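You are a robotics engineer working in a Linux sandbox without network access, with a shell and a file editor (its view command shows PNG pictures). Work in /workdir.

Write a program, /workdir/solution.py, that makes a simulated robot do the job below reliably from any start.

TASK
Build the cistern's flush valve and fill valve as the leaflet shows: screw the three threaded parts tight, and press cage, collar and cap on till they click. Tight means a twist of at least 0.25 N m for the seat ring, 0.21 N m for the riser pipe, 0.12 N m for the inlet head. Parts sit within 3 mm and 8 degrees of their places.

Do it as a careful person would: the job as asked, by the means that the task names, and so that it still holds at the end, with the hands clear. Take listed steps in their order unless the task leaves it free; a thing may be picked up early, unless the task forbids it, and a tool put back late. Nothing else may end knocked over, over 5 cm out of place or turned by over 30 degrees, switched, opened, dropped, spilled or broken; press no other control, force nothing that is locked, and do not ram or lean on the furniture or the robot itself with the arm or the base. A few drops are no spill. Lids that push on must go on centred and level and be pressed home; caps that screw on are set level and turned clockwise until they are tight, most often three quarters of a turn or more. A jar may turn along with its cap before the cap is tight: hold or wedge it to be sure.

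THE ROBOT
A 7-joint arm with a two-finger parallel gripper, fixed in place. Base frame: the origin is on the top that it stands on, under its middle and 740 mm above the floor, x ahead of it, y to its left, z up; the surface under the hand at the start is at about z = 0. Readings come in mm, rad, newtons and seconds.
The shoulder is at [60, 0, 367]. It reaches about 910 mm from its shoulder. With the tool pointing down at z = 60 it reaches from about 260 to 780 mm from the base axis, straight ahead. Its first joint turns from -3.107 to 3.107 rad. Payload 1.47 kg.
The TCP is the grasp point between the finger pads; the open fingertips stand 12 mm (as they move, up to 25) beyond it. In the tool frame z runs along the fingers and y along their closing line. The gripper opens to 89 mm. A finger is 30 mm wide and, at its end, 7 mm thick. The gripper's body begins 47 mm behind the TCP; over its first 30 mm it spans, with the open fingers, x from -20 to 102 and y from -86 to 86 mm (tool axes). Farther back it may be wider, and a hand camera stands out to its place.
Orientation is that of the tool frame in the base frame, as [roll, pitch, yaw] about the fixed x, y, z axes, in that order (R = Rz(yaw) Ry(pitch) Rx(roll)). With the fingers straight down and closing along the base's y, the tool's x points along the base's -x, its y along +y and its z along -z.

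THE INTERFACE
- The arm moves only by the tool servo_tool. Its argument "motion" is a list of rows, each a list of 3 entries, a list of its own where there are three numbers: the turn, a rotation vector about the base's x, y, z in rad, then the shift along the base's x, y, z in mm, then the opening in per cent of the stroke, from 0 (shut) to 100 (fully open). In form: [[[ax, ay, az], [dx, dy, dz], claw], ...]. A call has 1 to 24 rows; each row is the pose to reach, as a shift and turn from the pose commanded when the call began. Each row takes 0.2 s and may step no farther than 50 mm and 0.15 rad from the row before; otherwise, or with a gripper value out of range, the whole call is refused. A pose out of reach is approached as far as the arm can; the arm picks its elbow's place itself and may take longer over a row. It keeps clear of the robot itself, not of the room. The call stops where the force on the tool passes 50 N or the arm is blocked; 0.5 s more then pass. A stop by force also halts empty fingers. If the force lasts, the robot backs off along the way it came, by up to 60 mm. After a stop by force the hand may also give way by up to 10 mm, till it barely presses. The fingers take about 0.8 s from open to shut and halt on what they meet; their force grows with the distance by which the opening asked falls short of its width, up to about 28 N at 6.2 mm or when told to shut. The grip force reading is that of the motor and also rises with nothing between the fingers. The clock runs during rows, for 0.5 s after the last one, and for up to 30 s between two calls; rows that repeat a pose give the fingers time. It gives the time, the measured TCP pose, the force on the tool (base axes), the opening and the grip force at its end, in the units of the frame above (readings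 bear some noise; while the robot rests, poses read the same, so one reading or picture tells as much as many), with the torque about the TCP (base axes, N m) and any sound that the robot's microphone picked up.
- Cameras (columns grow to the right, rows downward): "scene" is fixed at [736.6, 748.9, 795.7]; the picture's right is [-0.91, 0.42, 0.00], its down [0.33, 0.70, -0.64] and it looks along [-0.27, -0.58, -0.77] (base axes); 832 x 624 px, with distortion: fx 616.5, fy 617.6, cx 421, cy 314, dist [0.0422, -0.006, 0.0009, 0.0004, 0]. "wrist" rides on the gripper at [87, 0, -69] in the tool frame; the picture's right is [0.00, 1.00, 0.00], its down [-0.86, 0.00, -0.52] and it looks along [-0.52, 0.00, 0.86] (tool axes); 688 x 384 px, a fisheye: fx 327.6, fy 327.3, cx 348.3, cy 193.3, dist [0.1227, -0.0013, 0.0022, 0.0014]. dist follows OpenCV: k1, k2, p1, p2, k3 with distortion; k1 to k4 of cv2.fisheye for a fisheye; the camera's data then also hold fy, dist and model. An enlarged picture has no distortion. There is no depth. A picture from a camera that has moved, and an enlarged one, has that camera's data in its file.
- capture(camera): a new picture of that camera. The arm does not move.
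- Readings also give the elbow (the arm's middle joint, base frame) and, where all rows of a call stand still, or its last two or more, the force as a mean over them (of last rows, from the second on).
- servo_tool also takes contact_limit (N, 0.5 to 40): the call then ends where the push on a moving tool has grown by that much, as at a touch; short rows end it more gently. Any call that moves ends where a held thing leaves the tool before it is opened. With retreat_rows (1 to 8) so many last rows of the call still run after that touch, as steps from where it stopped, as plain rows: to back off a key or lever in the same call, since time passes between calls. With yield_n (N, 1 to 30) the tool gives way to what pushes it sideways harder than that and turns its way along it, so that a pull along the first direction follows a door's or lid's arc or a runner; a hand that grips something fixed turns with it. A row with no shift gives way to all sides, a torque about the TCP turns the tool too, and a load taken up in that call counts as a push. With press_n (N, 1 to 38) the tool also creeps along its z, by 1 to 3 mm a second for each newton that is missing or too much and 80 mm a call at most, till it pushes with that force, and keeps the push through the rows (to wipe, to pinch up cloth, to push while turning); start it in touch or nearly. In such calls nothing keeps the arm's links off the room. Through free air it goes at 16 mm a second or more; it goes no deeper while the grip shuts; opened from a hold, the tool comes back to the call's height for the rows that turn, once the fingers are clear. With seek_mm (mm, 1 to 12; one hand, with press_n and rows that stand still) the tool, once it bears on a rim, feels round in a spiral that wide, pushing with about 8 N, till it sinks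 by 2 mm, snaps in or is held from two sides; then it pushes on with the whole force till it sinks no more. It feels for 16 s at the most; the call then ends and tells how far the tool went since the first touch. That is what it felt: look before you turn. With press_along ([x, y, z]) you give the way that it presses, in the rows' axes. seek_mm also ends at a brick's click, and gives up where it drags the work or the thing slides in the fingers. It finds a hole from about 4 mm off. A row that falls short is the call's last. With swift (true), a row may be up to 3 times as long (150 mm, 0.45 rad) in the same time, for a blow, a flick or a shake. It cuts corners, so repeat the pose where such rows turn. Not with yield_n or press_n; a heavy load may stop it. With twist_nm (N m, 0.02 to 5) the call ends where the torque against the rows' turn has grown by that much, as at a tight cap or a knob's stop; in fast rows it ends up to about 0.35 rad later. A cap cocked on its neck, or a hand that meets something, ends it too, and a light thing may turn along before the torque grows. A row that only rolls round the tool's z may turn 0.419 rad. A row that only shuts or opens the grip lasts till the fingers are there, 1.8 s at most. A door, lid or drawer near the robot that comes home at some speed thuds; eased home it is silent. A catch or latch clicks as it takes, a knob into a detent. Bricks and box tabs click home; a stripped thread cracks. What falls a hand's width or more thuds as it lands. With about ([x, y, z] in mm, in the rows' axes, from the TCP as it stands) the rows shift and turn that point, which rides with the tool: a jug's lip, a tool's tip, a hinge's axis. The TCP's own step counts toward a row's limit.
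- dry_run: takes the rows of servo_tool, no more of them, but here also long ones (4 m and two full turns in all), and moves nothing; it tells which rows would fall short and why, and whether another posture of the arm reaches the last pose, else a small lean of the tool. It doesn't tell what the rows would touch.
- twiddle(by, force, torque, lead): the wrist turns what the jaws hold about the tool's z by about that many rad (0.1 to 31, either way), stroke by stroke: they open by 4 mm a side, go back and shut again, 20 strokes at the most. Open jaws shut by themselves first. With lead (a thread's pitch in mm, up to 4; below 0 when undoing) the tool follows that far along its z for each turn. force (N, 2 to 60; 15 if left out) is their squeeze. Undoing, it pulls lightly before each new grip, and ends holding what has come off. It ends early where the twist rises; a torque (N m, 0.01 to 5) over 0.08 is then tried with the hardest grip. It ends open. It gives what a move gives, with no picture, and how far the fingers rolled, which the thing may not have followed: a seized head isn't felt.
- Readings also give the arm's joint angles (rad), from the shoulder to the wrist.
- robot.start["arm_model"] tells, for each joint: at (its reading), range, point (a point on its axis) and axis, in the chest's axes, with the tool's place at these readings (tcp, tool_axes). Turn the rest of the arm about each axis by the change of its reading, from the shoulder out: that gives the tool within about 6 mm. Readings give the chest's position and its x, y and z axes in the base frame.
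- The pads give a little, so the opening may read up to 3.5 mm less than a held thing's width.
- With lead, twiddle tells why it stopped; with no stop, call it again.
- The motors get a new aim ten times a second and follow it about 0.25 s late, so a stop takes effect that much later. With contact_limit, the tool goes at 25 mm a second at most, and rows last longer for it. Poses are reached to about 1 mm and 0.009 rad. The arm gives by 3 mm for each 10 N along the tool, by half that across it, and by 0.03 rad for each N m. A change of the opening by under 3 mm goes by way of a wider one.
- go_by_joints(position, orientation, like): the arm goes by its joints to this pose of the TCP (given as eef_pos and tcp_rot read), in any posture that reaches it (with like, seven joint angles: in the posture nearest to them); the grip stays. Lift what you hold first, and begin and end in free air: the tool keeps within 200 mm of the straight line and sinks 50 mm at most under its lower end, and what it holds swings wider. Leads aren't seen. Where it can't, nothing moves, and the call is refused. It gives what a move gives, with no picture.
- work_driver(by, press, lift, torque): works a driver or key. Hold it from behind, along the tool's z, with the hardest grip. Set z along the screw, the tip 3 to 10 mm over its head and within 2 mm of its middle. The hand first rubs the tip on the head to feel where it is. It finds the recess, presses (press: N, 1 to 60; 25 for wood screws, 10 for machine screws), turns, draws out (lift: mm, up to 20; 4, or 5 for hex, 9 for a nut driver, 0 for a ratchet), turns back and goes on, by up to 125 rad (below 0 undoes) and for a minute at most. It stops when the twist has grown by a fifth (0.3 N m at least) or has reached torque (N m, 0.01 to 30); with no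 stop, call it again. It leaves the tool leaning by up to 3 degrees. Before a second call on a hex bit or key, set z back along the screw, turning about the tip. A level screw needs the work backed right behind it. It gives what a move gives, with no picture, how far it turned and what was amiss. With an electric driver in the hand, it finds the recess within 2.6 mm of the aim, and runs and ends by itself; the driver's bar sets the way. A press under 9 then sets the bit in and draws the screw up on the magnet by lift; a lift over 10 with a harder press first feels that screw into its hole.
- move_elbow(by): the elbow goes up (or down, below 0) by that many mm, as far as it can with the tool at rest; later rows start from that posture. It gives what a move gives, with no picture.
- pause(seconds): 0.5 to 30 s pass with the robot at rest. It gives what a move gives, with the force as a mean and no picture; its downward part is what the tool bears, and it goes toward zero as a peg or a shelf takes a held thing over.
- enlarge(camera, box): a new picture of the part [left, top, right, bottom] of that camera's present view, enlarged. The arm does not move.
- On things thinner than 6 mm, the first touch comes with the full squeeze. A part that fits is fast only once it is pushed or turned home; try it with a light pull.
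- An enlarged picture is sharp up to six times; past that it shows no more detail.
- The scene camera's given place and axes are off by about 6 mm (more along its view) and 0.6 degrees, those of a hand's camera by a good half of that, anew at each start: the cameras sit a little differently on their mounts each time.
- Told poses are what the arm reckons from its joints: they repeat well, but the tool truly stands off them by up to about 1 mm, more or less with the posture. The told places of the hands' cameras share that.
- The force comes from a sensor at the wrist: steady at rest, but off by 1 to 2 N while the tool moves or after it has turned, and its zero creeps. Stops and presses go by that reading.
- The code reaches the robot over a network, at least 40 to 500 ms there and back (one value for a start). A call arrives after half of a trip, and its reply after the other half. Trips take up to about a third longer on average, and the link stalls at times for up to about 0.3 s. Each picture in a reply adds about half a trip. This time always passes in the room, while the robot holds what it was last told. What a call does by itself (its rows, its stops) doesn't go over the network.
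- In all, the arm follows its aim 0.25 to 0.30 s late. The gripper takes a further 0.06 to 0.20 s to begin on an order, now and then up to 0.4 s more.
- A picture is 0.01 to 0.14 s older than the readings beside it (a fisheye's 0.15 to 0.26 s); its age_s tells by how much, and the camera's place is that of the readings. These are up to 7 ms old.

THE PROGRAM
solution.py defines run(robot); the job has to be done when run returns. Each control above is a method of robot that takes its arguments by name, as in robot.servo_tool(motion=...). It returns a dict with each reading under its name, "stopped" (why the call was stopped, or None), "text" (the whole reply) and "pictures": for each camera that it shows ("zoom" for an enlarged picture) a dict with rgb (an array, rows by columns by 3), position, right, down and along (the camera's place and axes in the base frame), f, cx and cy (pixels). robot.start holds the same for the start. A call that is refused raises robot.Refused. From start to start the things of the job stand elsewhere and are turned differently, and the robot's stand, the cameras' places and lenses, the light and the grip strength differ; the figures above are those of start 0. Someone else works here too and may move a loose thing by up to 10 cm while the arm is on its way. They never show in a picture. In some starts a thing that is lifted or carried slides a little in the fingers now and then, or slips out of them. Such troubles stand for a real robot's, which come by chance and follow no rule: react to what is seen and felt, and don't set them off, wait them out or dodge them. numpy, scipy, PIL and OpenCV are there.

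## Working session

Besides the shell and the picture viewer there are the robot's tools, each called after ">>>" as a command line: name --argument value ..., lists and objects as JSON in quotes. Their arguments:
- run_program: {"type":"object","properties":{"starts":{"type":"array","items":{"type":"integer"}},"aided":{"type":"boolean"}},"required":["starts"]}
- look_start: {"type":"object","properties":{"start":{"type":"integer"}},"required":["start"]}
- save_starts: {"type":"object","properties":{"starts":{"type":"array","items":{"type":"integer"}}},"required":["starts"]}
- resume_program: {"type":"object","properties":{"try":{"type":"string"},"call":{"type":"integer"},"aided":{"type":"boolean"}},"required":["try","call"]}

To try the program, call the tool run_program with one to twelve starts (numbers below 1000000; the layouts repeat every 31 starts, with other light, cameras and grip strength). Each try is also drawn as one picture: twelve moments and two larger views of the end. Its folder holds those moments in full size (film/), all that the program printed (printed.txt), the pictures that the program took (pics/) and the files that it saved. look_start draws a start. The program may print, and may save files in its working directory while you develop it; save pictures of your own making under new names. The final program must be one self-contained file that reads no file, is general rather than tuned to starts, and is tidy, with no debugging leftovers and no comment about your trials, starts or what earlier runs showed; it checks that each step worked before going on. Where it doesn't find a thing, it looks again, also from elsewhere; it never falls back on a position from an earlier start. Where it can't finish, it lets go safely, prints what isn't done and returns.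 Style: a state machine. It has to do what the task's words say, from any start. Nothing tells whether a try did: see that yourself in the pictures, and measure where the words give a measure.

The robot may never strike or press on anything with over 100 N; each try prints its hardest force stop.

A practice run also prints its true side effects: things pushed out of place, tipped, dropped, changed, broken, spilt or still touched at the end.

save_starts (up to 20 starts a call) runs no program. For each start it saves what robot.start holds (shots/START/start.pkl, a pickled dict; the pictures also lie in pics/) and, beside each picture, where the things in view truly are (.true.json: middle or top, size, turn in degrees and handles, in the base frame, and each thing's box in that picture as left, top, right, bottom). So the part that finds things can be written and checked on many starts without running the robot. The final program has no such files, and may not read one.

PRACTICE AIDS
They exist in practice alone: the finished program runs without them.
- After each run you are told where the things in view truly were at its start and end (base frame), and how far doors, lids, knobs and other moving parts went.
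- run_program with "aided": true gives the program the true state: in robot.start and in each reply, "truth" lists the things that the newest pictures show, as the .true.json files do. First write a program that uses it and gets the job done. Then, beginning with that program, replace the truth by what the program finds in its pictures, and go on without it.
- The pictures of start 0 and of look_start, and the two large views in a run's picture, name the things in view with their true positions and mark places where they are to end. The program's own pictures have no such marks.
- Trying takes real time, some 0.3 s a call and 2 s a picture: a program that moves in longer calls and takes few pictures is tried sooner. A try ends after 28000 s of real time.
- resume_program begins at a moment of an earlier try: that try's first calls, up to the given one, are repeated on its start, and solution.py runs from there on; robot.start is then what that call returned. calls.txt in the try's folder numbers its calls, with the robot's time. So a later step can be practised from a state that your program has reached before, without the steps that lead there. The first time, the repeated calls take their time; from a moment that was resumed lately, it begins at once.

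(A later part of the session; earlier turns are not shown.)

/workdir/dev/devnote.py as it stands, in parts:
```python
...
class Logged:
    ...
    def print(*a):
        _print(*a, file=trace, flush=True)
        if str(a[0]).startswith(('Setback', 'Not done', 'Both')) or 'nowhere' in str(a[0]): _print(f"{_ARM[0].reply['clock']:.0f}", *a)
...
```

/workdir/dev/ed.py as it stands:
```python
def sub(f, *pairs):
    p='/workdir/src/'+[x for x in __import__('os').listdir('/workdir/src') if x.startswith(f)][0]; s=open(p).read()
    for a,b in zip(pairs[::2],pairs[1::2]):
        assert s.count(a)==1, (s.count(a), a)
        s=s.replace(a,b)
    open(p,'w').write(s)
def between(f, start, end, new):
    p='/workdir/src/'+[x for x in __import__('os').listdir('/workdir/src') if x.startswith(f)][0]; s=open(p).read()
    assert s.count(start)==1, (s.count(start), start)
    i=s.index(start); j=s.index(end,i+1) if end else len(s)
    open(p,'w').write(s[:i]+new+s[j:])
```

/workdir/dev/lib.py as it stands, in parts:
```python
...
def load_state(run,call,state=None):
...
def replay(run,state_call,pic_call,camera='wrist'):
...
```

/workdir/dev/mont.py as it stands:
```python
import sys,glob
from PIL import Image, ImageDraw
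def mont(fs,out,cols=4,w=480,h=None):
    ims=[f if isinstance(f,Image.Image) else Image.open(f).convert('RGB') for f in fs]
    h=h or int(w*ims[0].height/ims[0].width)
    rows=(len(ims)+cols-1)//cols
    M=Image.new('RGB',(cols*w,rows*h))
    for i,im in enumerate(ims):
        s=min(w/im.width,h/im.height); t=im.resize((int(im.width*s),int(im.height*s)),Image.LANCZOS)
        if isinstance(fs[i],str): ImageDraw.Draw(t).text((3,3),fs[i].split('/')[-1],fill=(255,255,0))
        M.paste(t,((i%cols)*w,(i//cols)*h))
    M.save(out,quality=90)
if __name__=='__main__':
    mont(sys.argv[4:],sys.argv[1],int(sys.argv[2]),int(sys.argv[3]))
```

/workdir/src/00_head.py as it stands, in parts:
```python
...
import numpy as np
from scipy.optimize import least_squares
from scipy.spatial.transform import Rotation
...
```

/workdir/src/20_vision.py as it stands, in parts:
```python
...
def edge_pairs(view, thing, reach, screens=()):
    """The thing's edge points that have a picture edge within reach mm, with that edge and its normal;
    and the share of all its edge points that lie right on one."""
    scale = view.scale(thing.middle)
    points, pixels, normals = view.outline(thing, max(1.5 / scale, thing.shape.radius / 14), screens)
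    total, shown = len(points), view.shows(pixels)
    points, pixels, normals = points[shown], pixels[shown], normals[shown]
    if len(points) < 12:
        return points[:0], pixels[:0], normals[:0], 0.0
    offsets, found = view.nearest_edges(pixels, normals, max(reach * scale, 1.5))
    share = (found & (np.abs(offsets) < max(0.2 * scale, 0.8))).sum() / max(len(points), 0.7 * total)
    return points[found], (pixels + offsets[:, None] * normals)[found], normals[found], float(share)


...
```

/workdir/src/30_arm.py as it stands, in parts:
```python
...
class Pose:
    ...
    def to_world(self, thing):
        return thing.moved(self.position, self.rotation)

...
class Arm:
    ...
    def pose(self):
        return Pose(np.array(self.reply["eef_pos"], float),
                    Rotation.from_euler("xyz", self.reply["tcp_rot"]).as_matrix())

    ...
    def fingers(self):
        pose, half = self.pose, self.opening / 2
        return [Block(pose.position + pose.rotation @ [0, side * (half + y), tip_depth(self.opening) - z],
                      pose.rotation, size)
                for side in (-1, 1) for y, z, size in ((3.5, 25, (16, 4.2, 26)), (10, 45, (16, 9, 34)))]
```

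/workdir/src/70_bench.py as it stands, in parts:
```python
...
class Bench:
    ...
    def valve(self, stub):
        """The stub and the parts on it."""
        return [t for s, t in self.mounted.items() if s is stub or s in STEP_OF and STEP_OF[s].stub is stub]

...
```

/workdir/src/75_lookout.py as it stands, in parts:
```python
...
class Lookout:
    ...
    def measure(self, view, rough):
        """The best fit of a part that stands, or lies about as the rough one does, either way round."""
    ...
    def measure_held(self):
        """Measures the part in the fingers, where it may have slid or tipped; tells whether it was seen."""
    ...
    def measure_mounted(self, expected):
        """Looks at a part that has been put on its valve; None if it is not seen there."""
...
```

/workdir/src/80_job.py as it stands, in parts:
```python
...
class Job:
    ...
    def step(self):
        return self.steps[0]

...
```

```bash
cd /workdir; cat dev/lib.py; cat dev/devnote.py; ls runs | tail -30; ls -t dev | head; df -h /workdir | tail -1
```

```text
import sys,json,pickle,time,glob,os
os.environ['OPENBLAS_NUM_THREADS']='1'
sys.path.insert(0,'/workdir/dev')
for _f in sorted(glob.glob('/workdir/src/*.py')): exec(compile(open(_f).read(),_f,'exec'))
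from mont import mont
from PIL import Image
np.set_printoptions(suppress=True,precision=3,linewidth=170)
def shot(s):
    st=pickle.load(open(f'/workdir/shots/{s}/start.pkl','rb')); T={}
    for c in('scene','wrist'): T.update({t['name']:t for t in json.load(open(f'/workdir/shots/{s}/pics/000_{c}.true.json'))['things']})
    return st,T
def loadpic(path):
    p=json.load(open(path[:-4]+'.json')); p={k:(np.array(v) if isinstance(v,list) else v) for k,v in p.items()}; p['rgb']=np.array(Image.open(path).convert('RGB')); return p
def draw(v,things,screens=()):
    im=np.clip(v.rgb,0,255).astype(np.uint8).copy()
    for t in things:
        for u in v.outline(t,1.0,screens)[1]: cv2.circle(im,tuple(int(x) for x in np.round(u*16)),14,(255,0,255),-1,cv2.LINE_AA,4)
    return Image.fromarray(im)
def rectify(v,c,z,half,res):
    g=np.arange(-half,half,res); P=np.stack(np.meshgrid(g+c[0],-g+c[1],[z]),-1)[:,:,0]
    return cv2.remap(v.rgb,v.project(P).astype(np.float32),None,cv2.INTER_LINEAR)
def note(*a,**k): pass
def load_state(run,call,state=None):
    src=open('/workdir/dev/devnote.py').read(); g=globals()
    exec(src[src.index('def _named'):src.index('def _save')],g)
    d=sorted(glob.glob(f'/workdir/runs/{run}*'))[0]; f=open(d+'/states.pkl','rb'); best=None
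    while True:
        try: e=pickle.load(f)
        except EOFError: break
        if e[0]==call and (best is None or e[1]==state): best=e
    class R:
        start=dict(eef_pos=[500,0,300],tcp_rot=[3.14,0,0],opening=88,**{'joint angles':[0]*7}); Refused=KeyError
    job=Job(R); data=_dec(best[2],_named())
    data['cameras']['latest']={c:(dict(p,rgb=np.zeros(p['rgb'],np.uint8)),pose) for c,(p,pose) in data['cameras']['latest'].items()}
    for n,o in _owners(job).items(): vars(o).update(data[n])
    return job
def replay(run,state_call,pic_call,camera='wrist'):
    import re
    J=load_state(run,state_call); d=sorted(glob.glob(f'/workdir/runs/{run}*'))[0]
    for l in open(d+'/log.txt'):
        if int(l.split()[0])>pic_call: break
        if 'eef_pos' in l:
            J.arm.reply={k:json.loads(re.search(k+r': ([^|]*)',l).group(1)) for k in ('eef_pos','tcp_rot','opening','joint angles')}
    v=J.lookout.cameras.view(camera,loadpic(sorted(glob.glob(f'{d}/pics/*.png'),key=lambda f:int(f.split('/')[-1].split('_')[0]))[2+[int(l.split()[0]) for l in open(d+'/log.txt') if l.split()[1] in('enlarge','capture')].index(pic_call)]))
    if J.bench.base: J.bench.place_base(J.bench.stubs)
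    return J,v


import os, pickle, time
_N = [0]; _ARM = []; _T0 = time.time()
def _fmt(a):
    if isinstance(a, np.ndarray): return '[' + ' '.join(f'{x:.3f}' if np.abs(a).max() <= 1.0001 else f'{x:.2f}'.rstrip('0').rstrip('.') for x in a.ravel()) + ']'
    if isinstance(a, (list, tuple)): return '(' + ', '.join(_fmt(x) for x in a) + ')'
    if isinstance(a, (float, np.floating)): return f'{a:.2f}'
    return str(a)
def _named():
    d = {('shape', s.name): s for s in PARTS + [OUTLET, INLET]}
    d.update({('step', s.part.name): s for s in STEPS}); d.update({('state', s.name): s for s in State})
    d.update({('cls', c.__name__): c for c in (Thing, Block, Pose, Grip, Job, Arm, Bench, Lookout, Cameras, View)})
    return d
def _enc(o, names):
    if id(o) in names: return ('@', names[id(o)])
    if isinstance(o, (Thing, Block, Pose, Grip)): return ('#', type(o).__name__, {k: _enc(v, names) for k, v in vars(o).items()})
    if isinstance(o, dict): return ('d', isinstance(o, Counter), [(_enc(k, names), _enc(v, names)) for k, v in o.items()])
    if isinstance(o, list): return ('l', [_enc(v, names) for v in o])
    if isinstance(o, tuple): return ('t', [_enc(v, names) for v in o])
    return ('v', o)
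def _dec(e, N):
    if e[0] == '@': return N[e[1]]
    if e[0] == '#':
        o = object.__new__(N['cls', e[1]]); o.__dict__.update({k: _dec(v, N) for k, v in e[2].items()}); return o
    if e[0] == 'd':
        d = {_dec(k, N): _dec(v, N) for k, v in e[2]}; return Counter(d) if e[1] else d
    if e[0] == 'l': return [_dec(v, N) for v in e[1]]
    if e[0] == 't': return tuple(_dec(v, N) for v in e[1])
    return e[1]
def _owners(job): return dict(job=job, arm=job.arm, bench=job.bench, cameras=job.lookout.cameras)
def _save(job, state):
    names = {id(v): k for k, v in _named().items()}
    data = {n: {k: v for k, v in vars(o).items() if k not in ('robot', 'arm', 'bench', 'lookout', 'reply', 'latest') and not callable(v)} for n, o in _owners(job).items()}
    data['cameras']['latest'] = {c: (dict(p, rgb=p['rgb'].shape), pose) for c, (p, pose) in job.lookout.cameras.latest.items()}
    with open('states.pkl', 'ab') as f: pickle.dump((job.arm.robot.n, state.name, _enc(data, names)), f)
def note(*args, view=None, things=(), screens=(), job=None, state=None, trouble=None):
    tag = ''
    if trouble is not None:
        if not isinstance(trouble, Setback):
            import traceback; _print('BUG', traceback.format_exc()[-600:])
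        return
    if job is not None and hasattr(job.arm.robot, 'n'):
        _save(job, state); tag = f'call {job.arm.robot.n} real {time.time() - _T0:.0f} cpu {time.process_time():.0f}'
    if view is not None:
        _N[0] += 1; tag = f' <n{_N[0]:03d}>'
        im = np.clip(view.rgb, 0, 255).astype(np.uint8)[..., ::-1].copy()
        for t in things:
            if t is not None:
                for u in view.outline(t, max(1.0, 5 / view.scale(t.middle)), screens)[1]:
                    if np.abs(u).max() < 5000: cv2.circle(im, tuple(int(x) for x in np.round(u * 16)), 18, (255, 0, 255), -1, cv2.LINE_AA, 4)
        cv2.imwrite(f'n{_N[0]:03d}.jpg', im)
    print(f"{_ARM[0].reply['clock'] if _ARM else 0:6.1f}", *[_fmt(a) for a in args], tag)
class Logged:
    """dev: counts and logs calls"""
    def __init__(self, robot, first=0):
        self._r, self.n, self.start, self.Refused = robot, first, robot.start, robot.Refused
        self._f = open('log.txt', 'w')
    def __getattr__(self, name):
        def call(**a):
            self.n += 1
            b = {k: v for k, v in a.items() if k != 'motion'}
            if 'motion' in a: b['rows'] = len(a['motion']); b['last'] = _fmt([np.array(a['motion'][-1][0]), np.array(a['motion'][-1][1]), a['motion'][-1][2]])
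            try:
                r = getattr(self._r, name)(**a)
            except Exception as e:
                _print(self.n, name, b, 'REFUSED', e, file=self._f, flush=True); raise
            _print(self.n, name, b, '->', r.get('heard', '') if name in ('enlarge', 'capture') else ' | '.join(l for l in r['text'].splitlines() if not l.startswith('chest')), file=self._f, flush=True)
            return r
        return call
def short(arm): return ' | '.join(l for l in arm.reply['text'].splitlines() if not l.startswith(('chest','elbow','joint','clock','tcp_rot'))).replace('; the commanded pose is now the measured one', '')[:230]
import builtins
_print = builtins.print
def run(robot):
    global print
    trace = open('trace.txt', 'w')
    def print(*a):
        _print(*a, file=trace, flush=True)
        if str(a[0]).startswith(('Setback', 'Not done', 'Both')) or 'nowhere' in str(a[0]): _print(f"{_ARM[0].reply['clock']:.0f}", *a)
    resume = globals().get('RESUME')
    job = Job(Logged(robot, resume[0] if resume else 0)); _ARM.append(job.arm)
    state = State.DECIDE
    if resume:
        data = _dec(resume[2], _named()); state = State[resume[1]]
        data['cameras']['latest'] = {c: (dict(p, rgb=np.zeros(p['rgb'], np.uint8)), pose) for c, (p, pose) in data['cameras']['latest'].items()}
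        for n, o in _owners(job).items(): vars(o).update(data[n])
        job.visits[state] -= 1
    if 'hook' in globals(): state = hook(job) or state
    job.run(state)
028_start77
029_start77
030_start77
031_start77
032_start84
033_start103
033_start104
033_start105
033_start107
033_start109
033_start112
033_start113
033_start94
033_start96
033_start97
033_start98
033_start99
034_start107
035_start114
035_start116
035_start119
035_start122
035_start123
035_start124
035_start126
035_start130
035_start133
035_start138
035_start141
035_start149
tight.py
resume.py
hfar.py
t11.py
src_old4
devnote.py
src_old3
hyaw4.py
hyaw3.py
hyaw2.py
/dev/vda        252G  6.0G   76G   8% /
```

```bash
cd /workdir; cat src/80_job.py
```

```text
# ---------------------------------------------------------------------------------------- the job

class State(Enum):
    FIND_BASE = auto()
    SURVEY = auto()
    DECIDE = auto()
    SEARCH = auto()
    MAKE_ROOM = auto()
    PICK = auto()
    SET_DOWN = auto()
    MOUNT = auto()
    SCREW = auto()
    TAKE_OFF = auto()
    PRESS = auto()
    CHECK = auto()
    RECOVER = auto()
    GIVE_UP = auto()
    FINISH = auto()
    END = auto()


MOST_VISITS = 40
MOST_SETBACKS = 12
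MOST_FETCHES = 5
PRESS_STEPS = (0, 3, 8, 14)
WIGGLES = (1.1, 1.5, 2.2)


class Job:
    """The state machine: each state is the method of the same name, and returns the next state."""

    def __init__(self, robot):
        self.arm = Arm(robot)
        self.bench = Bench(self.arm)
        self.lookout = Lookout(self.bench)
        self.steps = list(STEPS)
        self.calibrated = self.surveyed = self.tight = False
        self.target = None
        self.visits, self.fetches = Counter(), Counter()
        self.failed_grips = []

    @property
    def step(self):
        return self.steps[0]

    def run(self, state=State.DECIDE):
        while state is not State.END:
            self.visits[state] += 1
            note("=====", state.name, self.steps and self.step.part.name, self.target and self.target.name, job=self, state=state)
            try:
                if self.visits[state] > MOST_VISITS:
                    raise Setback("no headway is being made")
                state = getattr(self, state.name.lower())()
            except Exception as trouble:
                note("trouble", trouble=trouble)
                print(f"Setback: {trouble}.")
                state = self.after_setback(state)
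        for step in self.steps:
            print(f"Not done: the {step.part.name}.")
        if not self.steps:
            print("Both valves are built.")

    def after_setback(self, state):
        if self.visits[State.GIVE_UP]:
            return State.FINISH if state is State.GIVE_UP else State.END
        return State.RECOVER if self.visits[State.RECOVER] < MOST_SETBACKS else State.GIVE_UP

    # Getting to know the table

    def find_base(self):
        self.bench.base = None
        if not (self.lookout.spot_base("scene") or self.lookout.spot_base("wrist")):
            swing = 0.5 * (-1) ** self.visits[State.FIND_BASE] * (self.visits[State.FIND_BASE] // 2 % 3)
            self.bench.travel(Pose.from_polar([380, swing, 430, 1.5, 0, 0]))
            raise Setback("the base was not seen")
        self.lookout.calibrate_from_high()
        self.calibrated = True
        return State.DECIDE

    def survey(self):
        self.lookout.search(PARTS)
        self.lookout.calibrate_from_near()
        self.surveyed = True
        return State.DECIDE

    def search(self):
        if not self.lookout.search([self.target]):
            if self.visits[State.RECOVER] > 3:
                print(f"The {self.target.name} is nowhere to be seen.")
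                return State.GIVE_UP
            raise Setback(f"the {self.target.name} was not found")
        return State.DECIDE

    def decide(self):
        held = self.arm.held
        if not self.surveyed:
            return State.SURVEY if self.calibrated else State.FIND_BASE
        if not self.steps:
            return State.FINISH
        if held:
            ready = held.shape is self.step.part and held.lean > np.pi - UPRIGHT and self.arm.opening < self.step.width + 4
            return State.MOUNT if ready else State.SET_DOWN
        if self.step.part in self.bench.mounted:
            return State.CHECK
        self.target = self.lost_part() or self.awkward_part() or self.step.part
        self.fetches[self.target] += 1
        return State.PICK if self.target in self.bench.loose else State.SEARCH

    def lost_part(self):
        bench = self.bench
        return next((shape for shape in bench.missing if shape in bench.last_seen and self.fetches[shape] < MOST_FETCHES), None)

    def awkward_part(self):
        """A part that should first be stood elsewhere, while the valves are still low; or None."""
        bench = self.bench
        grips = {shape: best_grip(thing, bench.obstacles([thing])) for shape, thing in bench.loose.items()
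                 if self.fetches[shape] < MOST_FETCHES and bench.is_awkward(thing)}
        return min(grips, key=lambda shape: grips[shape].cost if grips[shape] else np.inf, default=None)

    # Taking and putting down

    def plan_grip(self, earlier=None):
        """The best grip on the target that the arm can reach, or None."""
        def bias(grip):
            return 25 * sum(map(grip.resembles, self.failed_grips)) - 8 * bool(earlier and grip.resembles(earlier))

        thing = self.bench.loose[self.target]
        for _ in range(20):
            grip = best_grip(thing, self.bench.obstacles([thing]), bias)
            note("grip", grip and (grip.pose.polar(), np.arcsin(grip.pose.rotation[2, 0]), grip.pose.to_tool(thing).middle[0], grip.slants_in, grip.gap([o for o in self.bench.obstacles([thing]) if o.highest > thing.lowest + 3]), grip.opening, grip.cost))
            if not grip or self.arm.twisted or self.arm.can_reach(self.bench.route_to(grip.hover) + [grip.pose]):
                return grip
            self.failed_grips += [grip] * 8
        return None

    def pick(self):
        """Looks at the target from over it till the plan holds, then takes it."""
        bench, grip = self.bench, self.plan_grip()
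        if grip:
            zones = [zone for zone in bench.zones() if hand_clearances([grip.hover], grip.opening, [zone])[0] < 0]
            if zones:
                self.arm.set_claw(grip.opening)
                bench.travel(grip.above(max(zone.highest for zone in zones) + 12))
                self.lookout.refresh(grip.thing.middle)
                grip = self.plan_grip(grip)
        for _ in range(5):
            if not grip:
                return State.MAKE_ROOM
            self.arm.set_claw(grip.opening)
            bench.travel(grip.hover)
            self.lookout.inspect(self.target)
            earlier, grip = grip, self.plan_grip(grip)
            if grip and grip.resembles(earlier) and np.linalg.norm(grip.pose.position - earlier.pose.position) < 12:
                self.take(grip)
                return State.DECIDE
        raise Setback(f"the {self.target.name} does not keep its place")

    def take(self, grip):
        arm, shape = self.arm, grip.thing.shape
        self.failed_grips.append(grip)
        arm.move(grip.above(grip.thing.highest + 9), 10)
        if arm.feel([(grip.pose, 4)], 4) and np.linalg.norm(arm.pose.position - grip.pose.position) > 2.5:
            arm.move(grip.hover, 10)
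            raise Setback(f"the fingers met something on their way to the {shape.name}")
        arm.open_to(0)
        note("gripped", arm.opening, grip.width, arm.reply["grasp_force"], arm.reply["ft_force"], arm.pose.position - grip.pose.position)
        if not grip.width - 7 < arm.opening < max(2 * shape.radius, grip.width) + 3:
            arm.open_to(grip.opening)
            arm.move(grip.hover, 10)
            raise Setback(f"the fingers did not shut on the {shape.name}")
        self.failed_grips.pop()
        arm.held, arm.held_width = between_fingers(arm.pose, self.bench.loose.pop(shape)), arm.opening
        arm.move(grip.lifted, 10)

    def make_room(self):
        """The target cannot be taken: looks at it again, and then moves away a neighbour that is in the way."""
        bench = self.bench
        self.arm.set_claw(STROKE)
        bench.travel(bench.outlook(bench.loose[self.target].middle, 200, aside=50))
        self.lookout.inspect(self.target)
        if self.plan_grip():
            return State.PICK
        blocked = bench.loose[self.target]
        wished = best_grip(blocked, bench.obstacles(bench.loose.values()))
        gaps = {thing: wished.gap([thing]) for thing in bench.loose.values() if wished and thing is not blocked}
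        for thing in sorted(gaps, key=gaps.get):
            if gaps[thing] < 40 and best_grip(thing, bench.obstacles([thing])):
                self.target = thing.shape
                return State.PICK
        raise Setback(f"the hand cannot get at the {self.target.name}")

    def set_down(self):
        """Puts the held part on a free place, upright if the hand can turn that far."""
        arm, bench = self.arm, self.bench
        self.lookout.measure_held()
        pose = best_resting_pose(arm.held, arm.opening, bench.free_spots(), bench.obstacles() + bench.to_come(),
                                 arm.aim.position)
        if not pose:
            raise Setback(f"there is no place for the {arm.held.shape.name}")
        bench.travel(pose.shifted(35 * UP))
        planned = pose.to_world(arm.held)
        self.lookout.measure_held()
        pose = pose.turned(turn_between(pose.to_world(arm.held).axis, planned.axis), planned.middle)
        pose = pose.shifted(-min(pose.to_world(arm.held).lowest, lowest_of_hand(pose, arm.opening) - 1) * UP)
        arm.move(pose.shifted(20 * UP), 10)
        arm.feel([(pose.shifted(4 * UP), 3), (pose.shifted(-0.8 * UP), 1)], 3)
        thing = arm.pose.to_world(arm.held)
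        note("set down", thing.middle, thing.axis, thing.lowest, arm.reply["ft_force"])
        grip = max((Grip(thing, arm.aim, arm.opening, arm.opening + 16, slants_in=way) for way in (False, True)),
                   key=lambda option: min(option.gap(bench.obstacles() + [thing]), 4))
        bench.loose[thing.shape] = thing.settled()
        arm.open_to(grip.opening)
        arm.move(grip.hover, 10)
        return State.DECIDE

    # Putting a part on its valve

    def on_valve(self, step, z):
        return at_height(self.bench.mounted[step.stub].middle, z)

    def roll_gaps(self, step, pose_at, width):
        """For each roll, the hand's gap to all but the valve at which it works; pose_at gives a pose for a yaw."""
        bench, azimuth = self.bench, bearing(self.on_valve(step, 0) - SHOULDER)
        poses = [pose_at(azimuth + roll).shifted(z * UP) for roll in ROLLS for z in (0, 30, 60, 100)]
        return hand_clearances(poses, width, bench.obstacles([bench.base, *bench.valve(step.stub)])).reshape(-1, 4).min(1)

    def roomy_yaw(self, step, pose_at, width, wish):
        """A yaw for work at a valve, near the wished roll where there is room."""
        merits = np.minimum(self.roll_gaps(step, pose_at, width), 25) - roll_cost(ROLLS) - 4 * np.abs(ROLLS - wish)
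        return bearing(self.on_valve(step, 0) - SHOULDER) + ROLLS[merits.argmax()]

    def carrying(self, foot, yaw):
        """The pose that holds the part upright with its foot at this point."""
        held, rotation = self.arm.held, facing(yaw)
        rotation = turn_between(rotation @ held.axis, UP) @ rotation
        return Pose(foot - rotation @ held.foot, rotation)

    def mount(self):
        """Lines the held part up with its guide, both seen in the same look, and lowers it by touch."""
        arm, bench, step = self.arm, self.bench, self.step
        attempt = self.visits[State.MOUNT] - 1
        top = bench.top_of(step.stub)
        wish = 1.5 if step.twist else (arm.roll, -1.2, 1.2)[attempt % 3]
        yaw = self.roomy_yaw(step, partial(self.carrying, self.on_valve(step, step.rest)), step.width + 12, wish)
        bench.travel(self.carrying(self.on_valve(step, top + 20) - 20 * heading(yaw), yaw))
        if not self.lookout.measure_held() and attempt < 2 or arm.held.lean < np.pi - UPRIGHT or attempt % 4 == 3:
            return State.SET_DOWN
        mouth = self.lookout.measure_guide(bench.mounted[step.guide])
        over = self.carrying(at_height(mouth, top + 5), yaw)
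        arm.move(over.shifted(8 * UP), 12)
        arm.move(over, 4)
        if not self.lower(mouth, yaw, top + 5):
            arm.move(over.shifted(8 * UP), 8)
            raise Setback(f"the {step.part.name} did not go on")
        self.tight = False
        if step.twist:
            return State.SCREW
        bench.mounted[step.part] = bench.home_of(step)
        arm.open_to(step.width + 12)
        self.clear_valve(step)
        return State.CHECK

    def lower(self, mouth, yaw, start):
        """Lowers the part as far as it and the hand can go, and wiggles it where it catches; tells whether it went
        on. A guide that is loose is drawn to the valve's axis on the way."""
        arm, step = self.arm, self.step
        end = self.on_valve(step, 0) if step.guide in (SEAL, TUBE) else mouth
        rest = step.rest + (THREAD_LENGTH if step.twist else 0.0)
        heights = np.arange(rest - (1.2 if step.twist else 0.5), start, 0.5)
        gaps = hand_clearances([self.carrying(at_height(end, z), yaw) for z in heights], arm.opening,
                               [self.bench.base, *self.bench.valve(step.stub)])
        lowest = heights[np.argmax(gaps > (2 if step.part is FLUSH_FLOAT else 0))]
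        feet = [at_height(point, max(z, lowest))
                for point, z in ((mouth, mouth[2] - 0.67 * step.sink), (end, mouth[2] - 0.9 * step.sink), (end, lowest))]
        for radius in (*WIGGLES, None):
            ahead = [foot for foot in feet[:-1] if foot[2] < arm.held_foot[2]] + feet[-1:]
            arm.feel([(self.carrying(foot, yaw), np.clip((start - lowest) / 35, 1.2, 3)) for foot in ahead], 3.5)
            note("lowered", arm.held_foot - at_height(mouth, step.rest), lowest - step.rest, bool(arm.reply["stopped"]), arm.reply["ft_force"], dict(arm.heard))
            z = arm.held_foot[2]
            if z < mouth[2] - step.sink or not arm.reply["stopped"] and arm.reply["ft_force"][2] < 2:
                return True
            if radius:
                middle = at_height(ahead[0], z - 1.5)
                arm.follow([self.carrying(middle + radius * heading(angle), yaw + 0.1 * np.sin(2 * angle))
                            for angle in np.linspace(0, 2 * np.pi, 13)] + [self.carrying(middle, yaw)], contact_limit=12)
        return False

    def clear_valve(self, step):
        """Draws the open hand straight up, off the valve."""
        arm = self.arm
        arm.rise(max(self.bench.top_of(step.stub) + 28 - lowest_of_hand(arm.aim, arm.opening), 0), 12)

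    # Screwing

    def round_part(self, yaw):
        """The pose with the fingers round the threaded part, where it is now."""
        step = self.step
        return Pose(self.on_valve(step, self.bench.mounted[step.part].foot[2] + step.grasp + tip_depth(step.width)),
                    facing(yaw))

    def stroke_ends(self):
        """The least and the greatest roll between which the hand can turn freely."""
        gaps = self.roll_gaps(self.step, self.round_part, self.step.width + 10)
        free = np.flatnonzero((gaps > 10) & (np.abs(ROLLS) < 1.9))
        longest = max(np.split(free, np.flatnonzero(np.diff(free) > 1) + 1), key=len)
        note("sector", gaps.round(), longest)
        if len(longest) < 3:
            raise Setback(f"there is no room to turn the {self.step.part.name}")
        return ROLLS[longest[[0, -1]]]

    def regrip(self, roll):
        """Takes a new hold on the threaded part, at this roll."""
        arm, step = self.arm, self.step
        azimuth = bearing(self.on_valve(step, 0) - SHOULDER)
        arm.open_to(step.width + 9)
        pose = self.round_part(azimuth + arm.roll)
        if np.linalg.norm(pose.position - arm.aim.position) > 16:
            pose = self.round_part(azimuth + roll)
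            self.bench.travel(pose.shifted((step.part.height - step.grasp + 15) * UP))
            arm.feel([(pose, 4)], 4)
        else:
            if np.linalg.norm(pose.position - arm.aim.position) > 0.5 or np.linalg.norm(pose.turn_to(arm.aim)) > 0.008:
                arm.move(pose, 4)
            arm.spin(arm.roll - roll, 0.4)
        arm.open_to(0)

    def advance_thread(self, angle):
        """Notes how far down the thread a turn has taken the part."""
        step, mounted = self.step, self.bench.mounted
        z = np.clip(mounted[step.part].foot[2] - angle * THREAD_LEAD, step.rest, step.rest + THREAD_LENGTH)
        mounted[step.part] = Thing.standing(step.part, self.on_valve(step, 0), z)

    def start_thread(self):
        """The first turn, in the grip that brought the part, goes round the part's own axis."""
        arm, step = self.arm, self.step
        foot = arm.aim.to_world(arm.held).foot
        self.bench.mounted[step.part] = Thing.standing(step.part, foot, step.rest + THREAD_LENGTH)
        arm.held = None
        angles = np.arange(0.14, max(arm.roll - self.stroke_ends()[0], 0.3), 0.14)
        arm.follow([arm.aim.turned(turn(-angle * UP), foot).shifted(-angle * THREAD_LEAD * UP) for angle in angles],
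                   twist_nm=RUNNING_TWIST)
        note("first stroke", short(arm))
        self.advance_thread(angles[-1])

    def screw(self):
        """Turns the part stroke by stroke till the twist rises, and then tight."""
        arm, step = self.arm, self.step
        if arm.held:
            self.start_thread()
        least, most = self.stroke_ends()
        turned = 0.0
        while not self.tight and turned < 1.3 * THREAD_LENGTH / THREAD_LEAD:
            self.regrip(most)
            sink = min((most - least) * THREAD_LEAD, self.bench.mounted[step.part].foot[2] - step.rest)
            resists = arm.spin(most - least, 0.3, sink, twist_nm=RUNNING_TWIST)
            note("stroke", most - arm.roll, short(arm))
            turned += max(most - arm.roll, 1.0)
            self.advance_thread(most - arm.roll)
            if resists:
                self.regrip(min(most, max(arm.roll, least + 1.8)))
                self.tight = self.tighten(least)
        arm.open_to(step.width + 12)
        self.clear_valve(step)
        return State.CHECK

    def tighten(self, least):
        """Turns on slowly till the part is firm or the fingers only slip; tells whether the twist was enough.
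        The hand springs back after a stop, so plain small turns come last."""
        arm, step = self.arm, self.step
        enough = arm.spin(min(0.6, (arm.roll - least) / 2), 0.05, twist_nm=max(1.05 * step.twist - arm.twist, 0.05))
        note("tighten", enough, short(arm))
        for _ in range(min(int((arm.roll - least) / 0.035), 32)):
            arm.spin(0.035, 0.04)
            note("snug", arm.reply["wrist_torque"])
            enough = enough or arm.twist > step.twist
            if arm.twist > step.firm:
                break
        return enough

    def take_off(self):
        """Takes a part off again that has jammed, so that it can be set on anew."""
        arm, step, bench = self.arm, self.step, self.bench
        least, most = self.stroke_ends()
        if step.twist:
            angle = (step.rest + THREAD_LENGTH + 1.5 - bench.mounted[step.part].foot[2]) / THREAD_LEAD
            for _ in range(int(max(angle, 0) / (most - least)) + 1):
                self.regrip(least)
                arm.spin(least - most, 0.3, (least - most) * THREAD_LEAD)
                self.advance_thread(least - most)
        self.regrip(np.clip(0, least, most))
        held = between_fingers(arm.pose, bench.mounted[step.part])
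        clear = arm.aim.shifted((bench.top_of(step.stub) + 10 - bench.mounted[step.part].lowest) * UP)
        if arm.opening < step.width - 7 or arm.feel([(clear, 3)], 12):
            arm.open_to(step.width + 12)
            self.clear_valve(step)
            raise Setback(f"the {step.part.name} does not come off")
        arm.held, arm.held_width = held, arm.opening
        del bench.mounted[step.part]
        return State.SET_DOWN

    # Pressing home and checking

    @property
    def click_steps(self):
        return [step for step in STEPS if step.click and step.part in self.bench.mounted]

    @property
    def all_clicked(self):
        return self.arm.heard["snap"] - self.arm.heard["pop"] >= len(self.click_steps)

    def press(self):
        """Presses on the newest part, each time harder, and on older ones if one was heard to pop off."""
        extra = PRESS_STEPS[(self.visits[State.PRESS] - 1) % len(PRESS_STEPS)]
        self.press_on(self.step, extra)
        for step in self.click_steps:
            if step is not self.step and self.arm.heard["pop"] and not self.all_clicked:
                self.press_on(step, extra)
        return State.CHECK

    def press_on(self, step, extra):
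        """Presses with both fingertips; the hand leans where the valve's top would meet its palm."""
        arm, bench = self.arm, self.bench
        thing, depth, force = bench.mounted[step.part], tip_depth(step.straddle), max(step.click, 3) + extra
        top = bench.top_of(step.stub)
        leaning = top - thing.highest > PALM_DEPTH + depth - 6

        def touching(yaw):
            rotation = facing(yaw, -0.6 * leaning)
            return Pose(self.on_valve(step, step.rest + step.part.height) - rotation @ [15 * leaning, 0, depth], rotation)

        pose = touching(self.roomy_yaw(step, touching, step.straddle, arm.roll))
        proud = thing.highest - step.rest - step.part.height
        arm.set_claw(step.straddle)
        bench.travel(pose.shifted((top - thing.highest + proud + 15) * UP))
        arm.feel([(pose.shifted((proud + 4) * UP), 4), (pose.shifted(-(1.5 + 0.35 * force) * UP), 0.8)], force)
        note("pressed", step.part.name, force, arm.pose.position - pose.position, short(arm), dict(arm.heard))
        self.clear_valve(step)

    def look_at_newest(self):
        """The newest part as it sits on its valve, seen from up to three sides; None if it is not there."""
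        arm, bench, step = self.arm, self.bench, self.step
        best, over = None, self.on_valve(step, bench.top_of(step.stub) + 52)
        for wish in (None, -1.2, 1.2):
            if wish is not None or np.linalg.norm(arm.aim.position - over) > 12:
                arm.set_claw(step.width + 12)
                bench.travel(bench.outlook(over, over[2], (wish or 0) + np.radians([-30, 0, 30])))
            seen = self.lookout.measure_mounted(bench.mounted[step.part])
            if seen and self.is_home(seen):
                return seen
            if seen and (not best or seen.quality > best.quality):
                best = seen
            if best and best.quality > 0.75:
                break
        return best

    def is_home(self, seen, proud=2.0):
        off = seen.middle - self.on_valve(self.step, self.step.rest + seen.shape.height / 2)
        return np.hypot(off[0], off[1]) < 2.5 and -2.5 < off[2] < proud and seen.lean < 0.1

    def is_done(self, seen):
        """A click may end a push early, so a part that has clicked but stands proud is pressed once more."""
        if self.step.click:
            return self.all_clicked and self.is_home(seen, 3.0 if self.visits[State.PRESS] > 1 else 0.8)
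        return self.is_home(seen) and (self.tight or not self.step.twist)

    def check(self):
        """Goes on to the next step only if the part is seen in its place, and is tight or has clicked."""
        bench, step = self.bench, self.step
        seen = self.look_at_newest()
        if not seen:
            bench.last_seen[step.part] = bench.mounted.pop(step.part).middle
            self.lookout.identify("wrist", Thing(step.part, self.on_valve(step, bench.top_of(step.stub)), UP, GOOD_FIT))
            raise Setback(f"the {step.part.name} is not on its valve")
        if self.is_done(seen):
            bench.mounted[step.part] = bench.home_of(step)
            print(f"The {step.part.name} is in place.")
            self.steps.pop(0)
            self.visits.clear()
            return State.DECIDE
        bench.mounted[step.part] = seen
        if step.twist:
            under_way = not self.tight and self.is_home(seen, THREAD_LENGTH + 2) and self.visits[State.SCREW] % 2
            return State.SCREW if under_way or self.is_home(seen) else State.TAKE_OFF
        return State.PRESS if self.visits[State.PRESS] < len(PRESS_STEPS) * (1 + self.visits[State.TAKE_OFF]) else State.TAKE_OFF

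    # Setbacks and the end

    def recover(self):
        """Lets things come to rest and frees the hand; a part that was lost over its valve is looked for there."""
        arm, bench = self.arm, self.bench
        arm.act("pause", seconds=6.0 if arm.lost else 1.5)
        arm.check_hold()
        lost, arm.lost = arm.lost, None
        if lost:
            bench.last_seen[lost.shape] = lost.middle
            if lost.shape is self.step.part and level_distance(lost.middle, self.on_valve(self.step, 0)) < 35:
                bench.mounted[lost.shape], self.tight = bench.home_of(self.step), False
        if not arm.held and arm.claw == 0:
            arm.open_to(arm.opening + 12)
        arm.feel([(arm.aim.shifted(20 * UP), 5)], 10)
        return State.DECIDE

    def give_up(self):
        if self.arm.held:
            self.set_down()
        return State.FINISH

    def finish(self):
        if self.calibrated:
            self.lookout.stand_back()
        return State.END


def run(robot):
    Job(robot).run()
```

```bash
cd /workdir/dev; python3 - <<'E'
from ed import *
sub('20', '''    """The thing's edge points that have a picture edge within reach mm, with that edge and its normal;
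    and the share of all its edge points that lie right on one."""
''','''    """The thing's edge points that have a picture edge within reach mm, with that edge and its normal;
    and the share of all its edge points that lie right on one. The share is capped where they do so in one
    direction only, as they would on a slit or a crease."""
''',
'''    share = (found & (np.abs(offsets) < max(0.2 * scale, 0.8))).sum() / max(len(points), 0.7 * total)
''','''    exact = normals[found & (np.abs(offsets) < max(0.2 * scale, 0.8))]
    weakest = eigvalsh(exact.T @ exact + np.eye(2), normals.T @ normals + np.eye(2))[0]
    share = min(len(exact) / max(len(points), 0.7 * total), weakest + 0.35)
''')
sub('00','from scipy.optimize','from scipy.linalg import eigvalsh\nfrom scipy.optimize')
E
cat > t12.py <<'E'
exec(open('/workdir/dev/lib.py').read())
import re
LAST=[None]
_e=eigvalsh
def eigvalsh(a,b):
    r=_e(a,b); LAST[0]=(r[0],(np.trace(a)-2)/(np.trace(b)-2)); return r
out={}
for run in sys.argv[1:]:
    d=f'/workdir/runs/{run}'; f=open(d+'/states.pkl','rb'); S=[]
    while True:
        try: S.append(pickle.load(f)[:2])
        except EOFError: break
    pics=[int(l.split()[0]) for l in open(d+'/log.txt') if l.split()[1]=='enlarge']
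    for (c,s),(c2,_) in zip(S,S[1:]):
        ps=[p for p in pics if c<p<=c2]
        if s not in('MOUNT','CHECK','PICK') or not ps: continue
        J,v=replay(run,c,ps[0] if s!='PICK' else ps[-1]); J2=load_state(run,c,s); J.target=J2.target
        J.lookout.cameras.close_up=lambda *a:v
        part=J.step.part
        if s=='MOUNT':
            J.lookout.measure_held(); t=J.arm.pose.to_world(J.arm.held); sc=J.arm.fingers()
        elif s=='CHECK':
            t=J.lookout.measure_mounted(J.bench.mounted[part]); sc=J.arm.fingers()+[x for x in J.bench.valve(J.step.stub) if x.shape is not part]
        else:
            part=J.target; t=J.lookout.measure(v,J.bench.loose[part]); sc=J.arm.fingers()
        if t is None: print(run,c,s,part.name,'none'); continue
        q=edge_pairs(v,t,0.3,sc)[3]
        out.setdefault((s,part.name),[]).append((round(q,2),round(LAST[0][0],2),round(LAST[0][1],2)))
for k in sorted(out): print(k,' '.join(f'{a}/{b}' + ('*' if c>b+0.355 else '') for a,b,c in out[k]))
E
time python3 t12.py 035_start116 035_start119 035_start122 035_start123 035_start124 2>&1 | tail -50
```

```text
('CHECK', 'diaphragm') 0.85/0.84 0.86/0.83 0.86/0.83 0.89/0.83 0.81/0.8
('CHECK', 'fill float') 0.94/0.91 0.9/0.88 0.92/0.9 0.95/0.94 0.89/0.89
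('CHECK', 'flush float') 0.9/0.88 0.9/0.9 0.93/0.91 0.91/0.89 0.89/0.84
('CHECK', 'flush seal') 0.87/0.84 0.8/0.78 0.88/0.88 0.88/0.87 0.84/0.81
('CHECK', 'guide cage') 0.8/0.78 0.77/0.76 0.79/0.78 0.83/0.83 0.8/0.79 0.81/0.8 0.81/0.8 0.81/0.78 0.8/0.79 0.74/0.7 0.77/0.76
('CHECK', 'head cap') 0.93/0.89 0.95/0.89 0.94/0.87 0.92/0.88 0.89/0.81 0.95/0.92 0.95/0.91 0.98/0.97 0.98/0.96 0.91/0.88 0.91/0.84
('CHECK', 'inlet filter') 0.95/0.9 0.93/0.88 0.93/0.89 0.96/0.94 0.91/0.88
('CHECK', 'inlet head') 0.86/0.84 0.83/0.79 0.8/0.74 0.85/0.81 0.82/0.78
('CHECK', 'inlet washer') 0.84/0.81 0.87/0.85 0.84/0.79 0.91/0.9 0.85/0.84
('CHECK', 'outlet gasket') 0.79/0.72 0.87/0.86 0.72/0.66 0.82/0.79 0.78/0.72
('CHECK', 'overflow collar') 0.81/0.77 0.83/0.79 0.84/0.81 0.82/0.8 0.82/0.8 0.84/0.84 0.83/0.82 0.82/0.79 0.81/0.8 0.83/0.81
('CHECK', 'overflow tube') 0.78/0.74 0.79/0.7 0.73/0.64 0.77/0.76 0.8/0.75
('CHECK', 'riser pipe') 0.71/0.69 0.66/0.65 0.67/0.65 0.68/0.66 0.64/0.63
('CHECK', 'seat ring') 0.81/0.79 0.82/0.79 0.76/0.72 0.82/0.8 0.79/0.78
('MOUNT', 'diaphragm') 0.77/0.69 0.72/0.63 0.8/0.7 0.81/0.79 0.79/0.76
('MOUNT', 'fill float') 0.91/0.91 0.91/0.89 0.9/0.88 0.88/0.85 0.89/0.87
('MOUNT', 'flush float') 0.94/0.91 0.96/0.94 0.94/0.93 0.91/0.89 0.92/0.9
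('MOUNT', 'flush seal') 0.81/0.76 0.8/0.72 0.84/0.82 0.86/0.82 0.71/0.62
('MOUNT', 'guide cage') 0.68/0.65 0.67/0.63 0.68/0.62 0.73/0.72 0.61/0.55
('MOUNT', 'head cap') 0.81/0.81 0.92/0.91 0.9/0.87 0.87/0.82 0.9/0.88
('MOUNT', 'inlet filter') 0.82/0.78 0.77/0.73 0.81/0.75 0.79/0.73 0.84/0.8
('MOUNT', 'inlet head') 0.73/0.71 0.75/0.73 0.74/0.74 0.76/0.73 0.74/0.73
('MOUNT', 'inlet washer') 0.84/0.77 0.88/0.77 0.86/0.78 0.9/0.82 0.81/0.73
('MOUNT', 'outlet gasket') 0.74/0.72 0.66/0.63 0.66/0.61 0.71/0.68 0.71/0.68
('MOUNT', 'overflow collar') 0.76/0.72 0.77/0.72 0.75/0.75 0.76/0.71 0.76/0.74
('MOUNT', 'overflow tube') 0.71/0.64 0.76/0.69 0.67/0.63 0.69/0.68 0.71/0.67
('MOUNT', 'riser pipe') 0.62/0.6 0.62/0.61 0.6/0.57 0.6/0.58 0.6/0.6
('MOUNT', 'seat ring') 0.72/0.72 0.73/0.71 0.73/0.71 0.71/0.71 0.71/0.69
('PICK', 'diaphragm') 0.62/0.44 0.94/0.94 0.55/0.38 0.96/0.93 0.49/0.4 0.56/0.38
('PICK', 'fill float') 0.44/0.22 0.58/0.33 0.54/0.3 0.63/0.41 0.42/0.21
('PICK', 'flush float') 0.39/0.28 0.45/0.25 0.69/0.57 0.47/0.24 0.37/0.19 0.89/0.89
('PICK', 'flush seal') 0.37/0.23 0.0/0.23 0.42/0.28 0.5/0.3 0.45/0.3 0.36/0.2 0.4/0.25 0.66/0.52
('PICK', 'guide cage') 0.34/0.12 0.65/0.55 0.55/0.36 0.4/0.16 0.64/0.54
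('PICK', 'head cap') 0.54/0.32 0.93/0.92 0.88/0.85 0.83/0.74 0.5/0.34
('PICK', 'inlet filter') 0.59/0.29 0.78/0.6 0.5/0.23 0.8/0.68 0.74/0.56 0.56/0.31
('PICK', 'inlet head') 0.51/0.36 0.51/0.44 0.47/0.31 0.51/0.38 0.52/0.4 0.52/0.38
('PICK', 'inlet washer') 0.61/0.49 0.82/0.73 0.87/0.86 0.74/0.62 0.0/0.01 0.59/0.48
('PICK', 'outlet gasket') 0.4/0.26 0.81/0.76 0.61/0.55 0.34/0.23 0.65/0.58
('PICK', 'overflow collar') 0.76/0.73 0.54/0.42 0.85/0.81 0.8/0.79 0.81/0.8 0.63/0.55
('PICK', 'overflow tube') 0.48/0.37 0.55/0.3 0.77/0.66 0.59/0.51 0.55/0.29 0.49/0.19
('PICK', 'riser pipe') 0.55/0.5 0.48/0.31 0.46/0.21 0.58/0.5 0.58/0.58
('PICK', 'seat ring') 0.38/0.34 0.48/0.44 0.38/0.3 0.4/0.31 0.34/0.26 0.58/0.51 0.37/0.33
real	2m39.146s
user	2m37.889s
sys	0m0.986s
```

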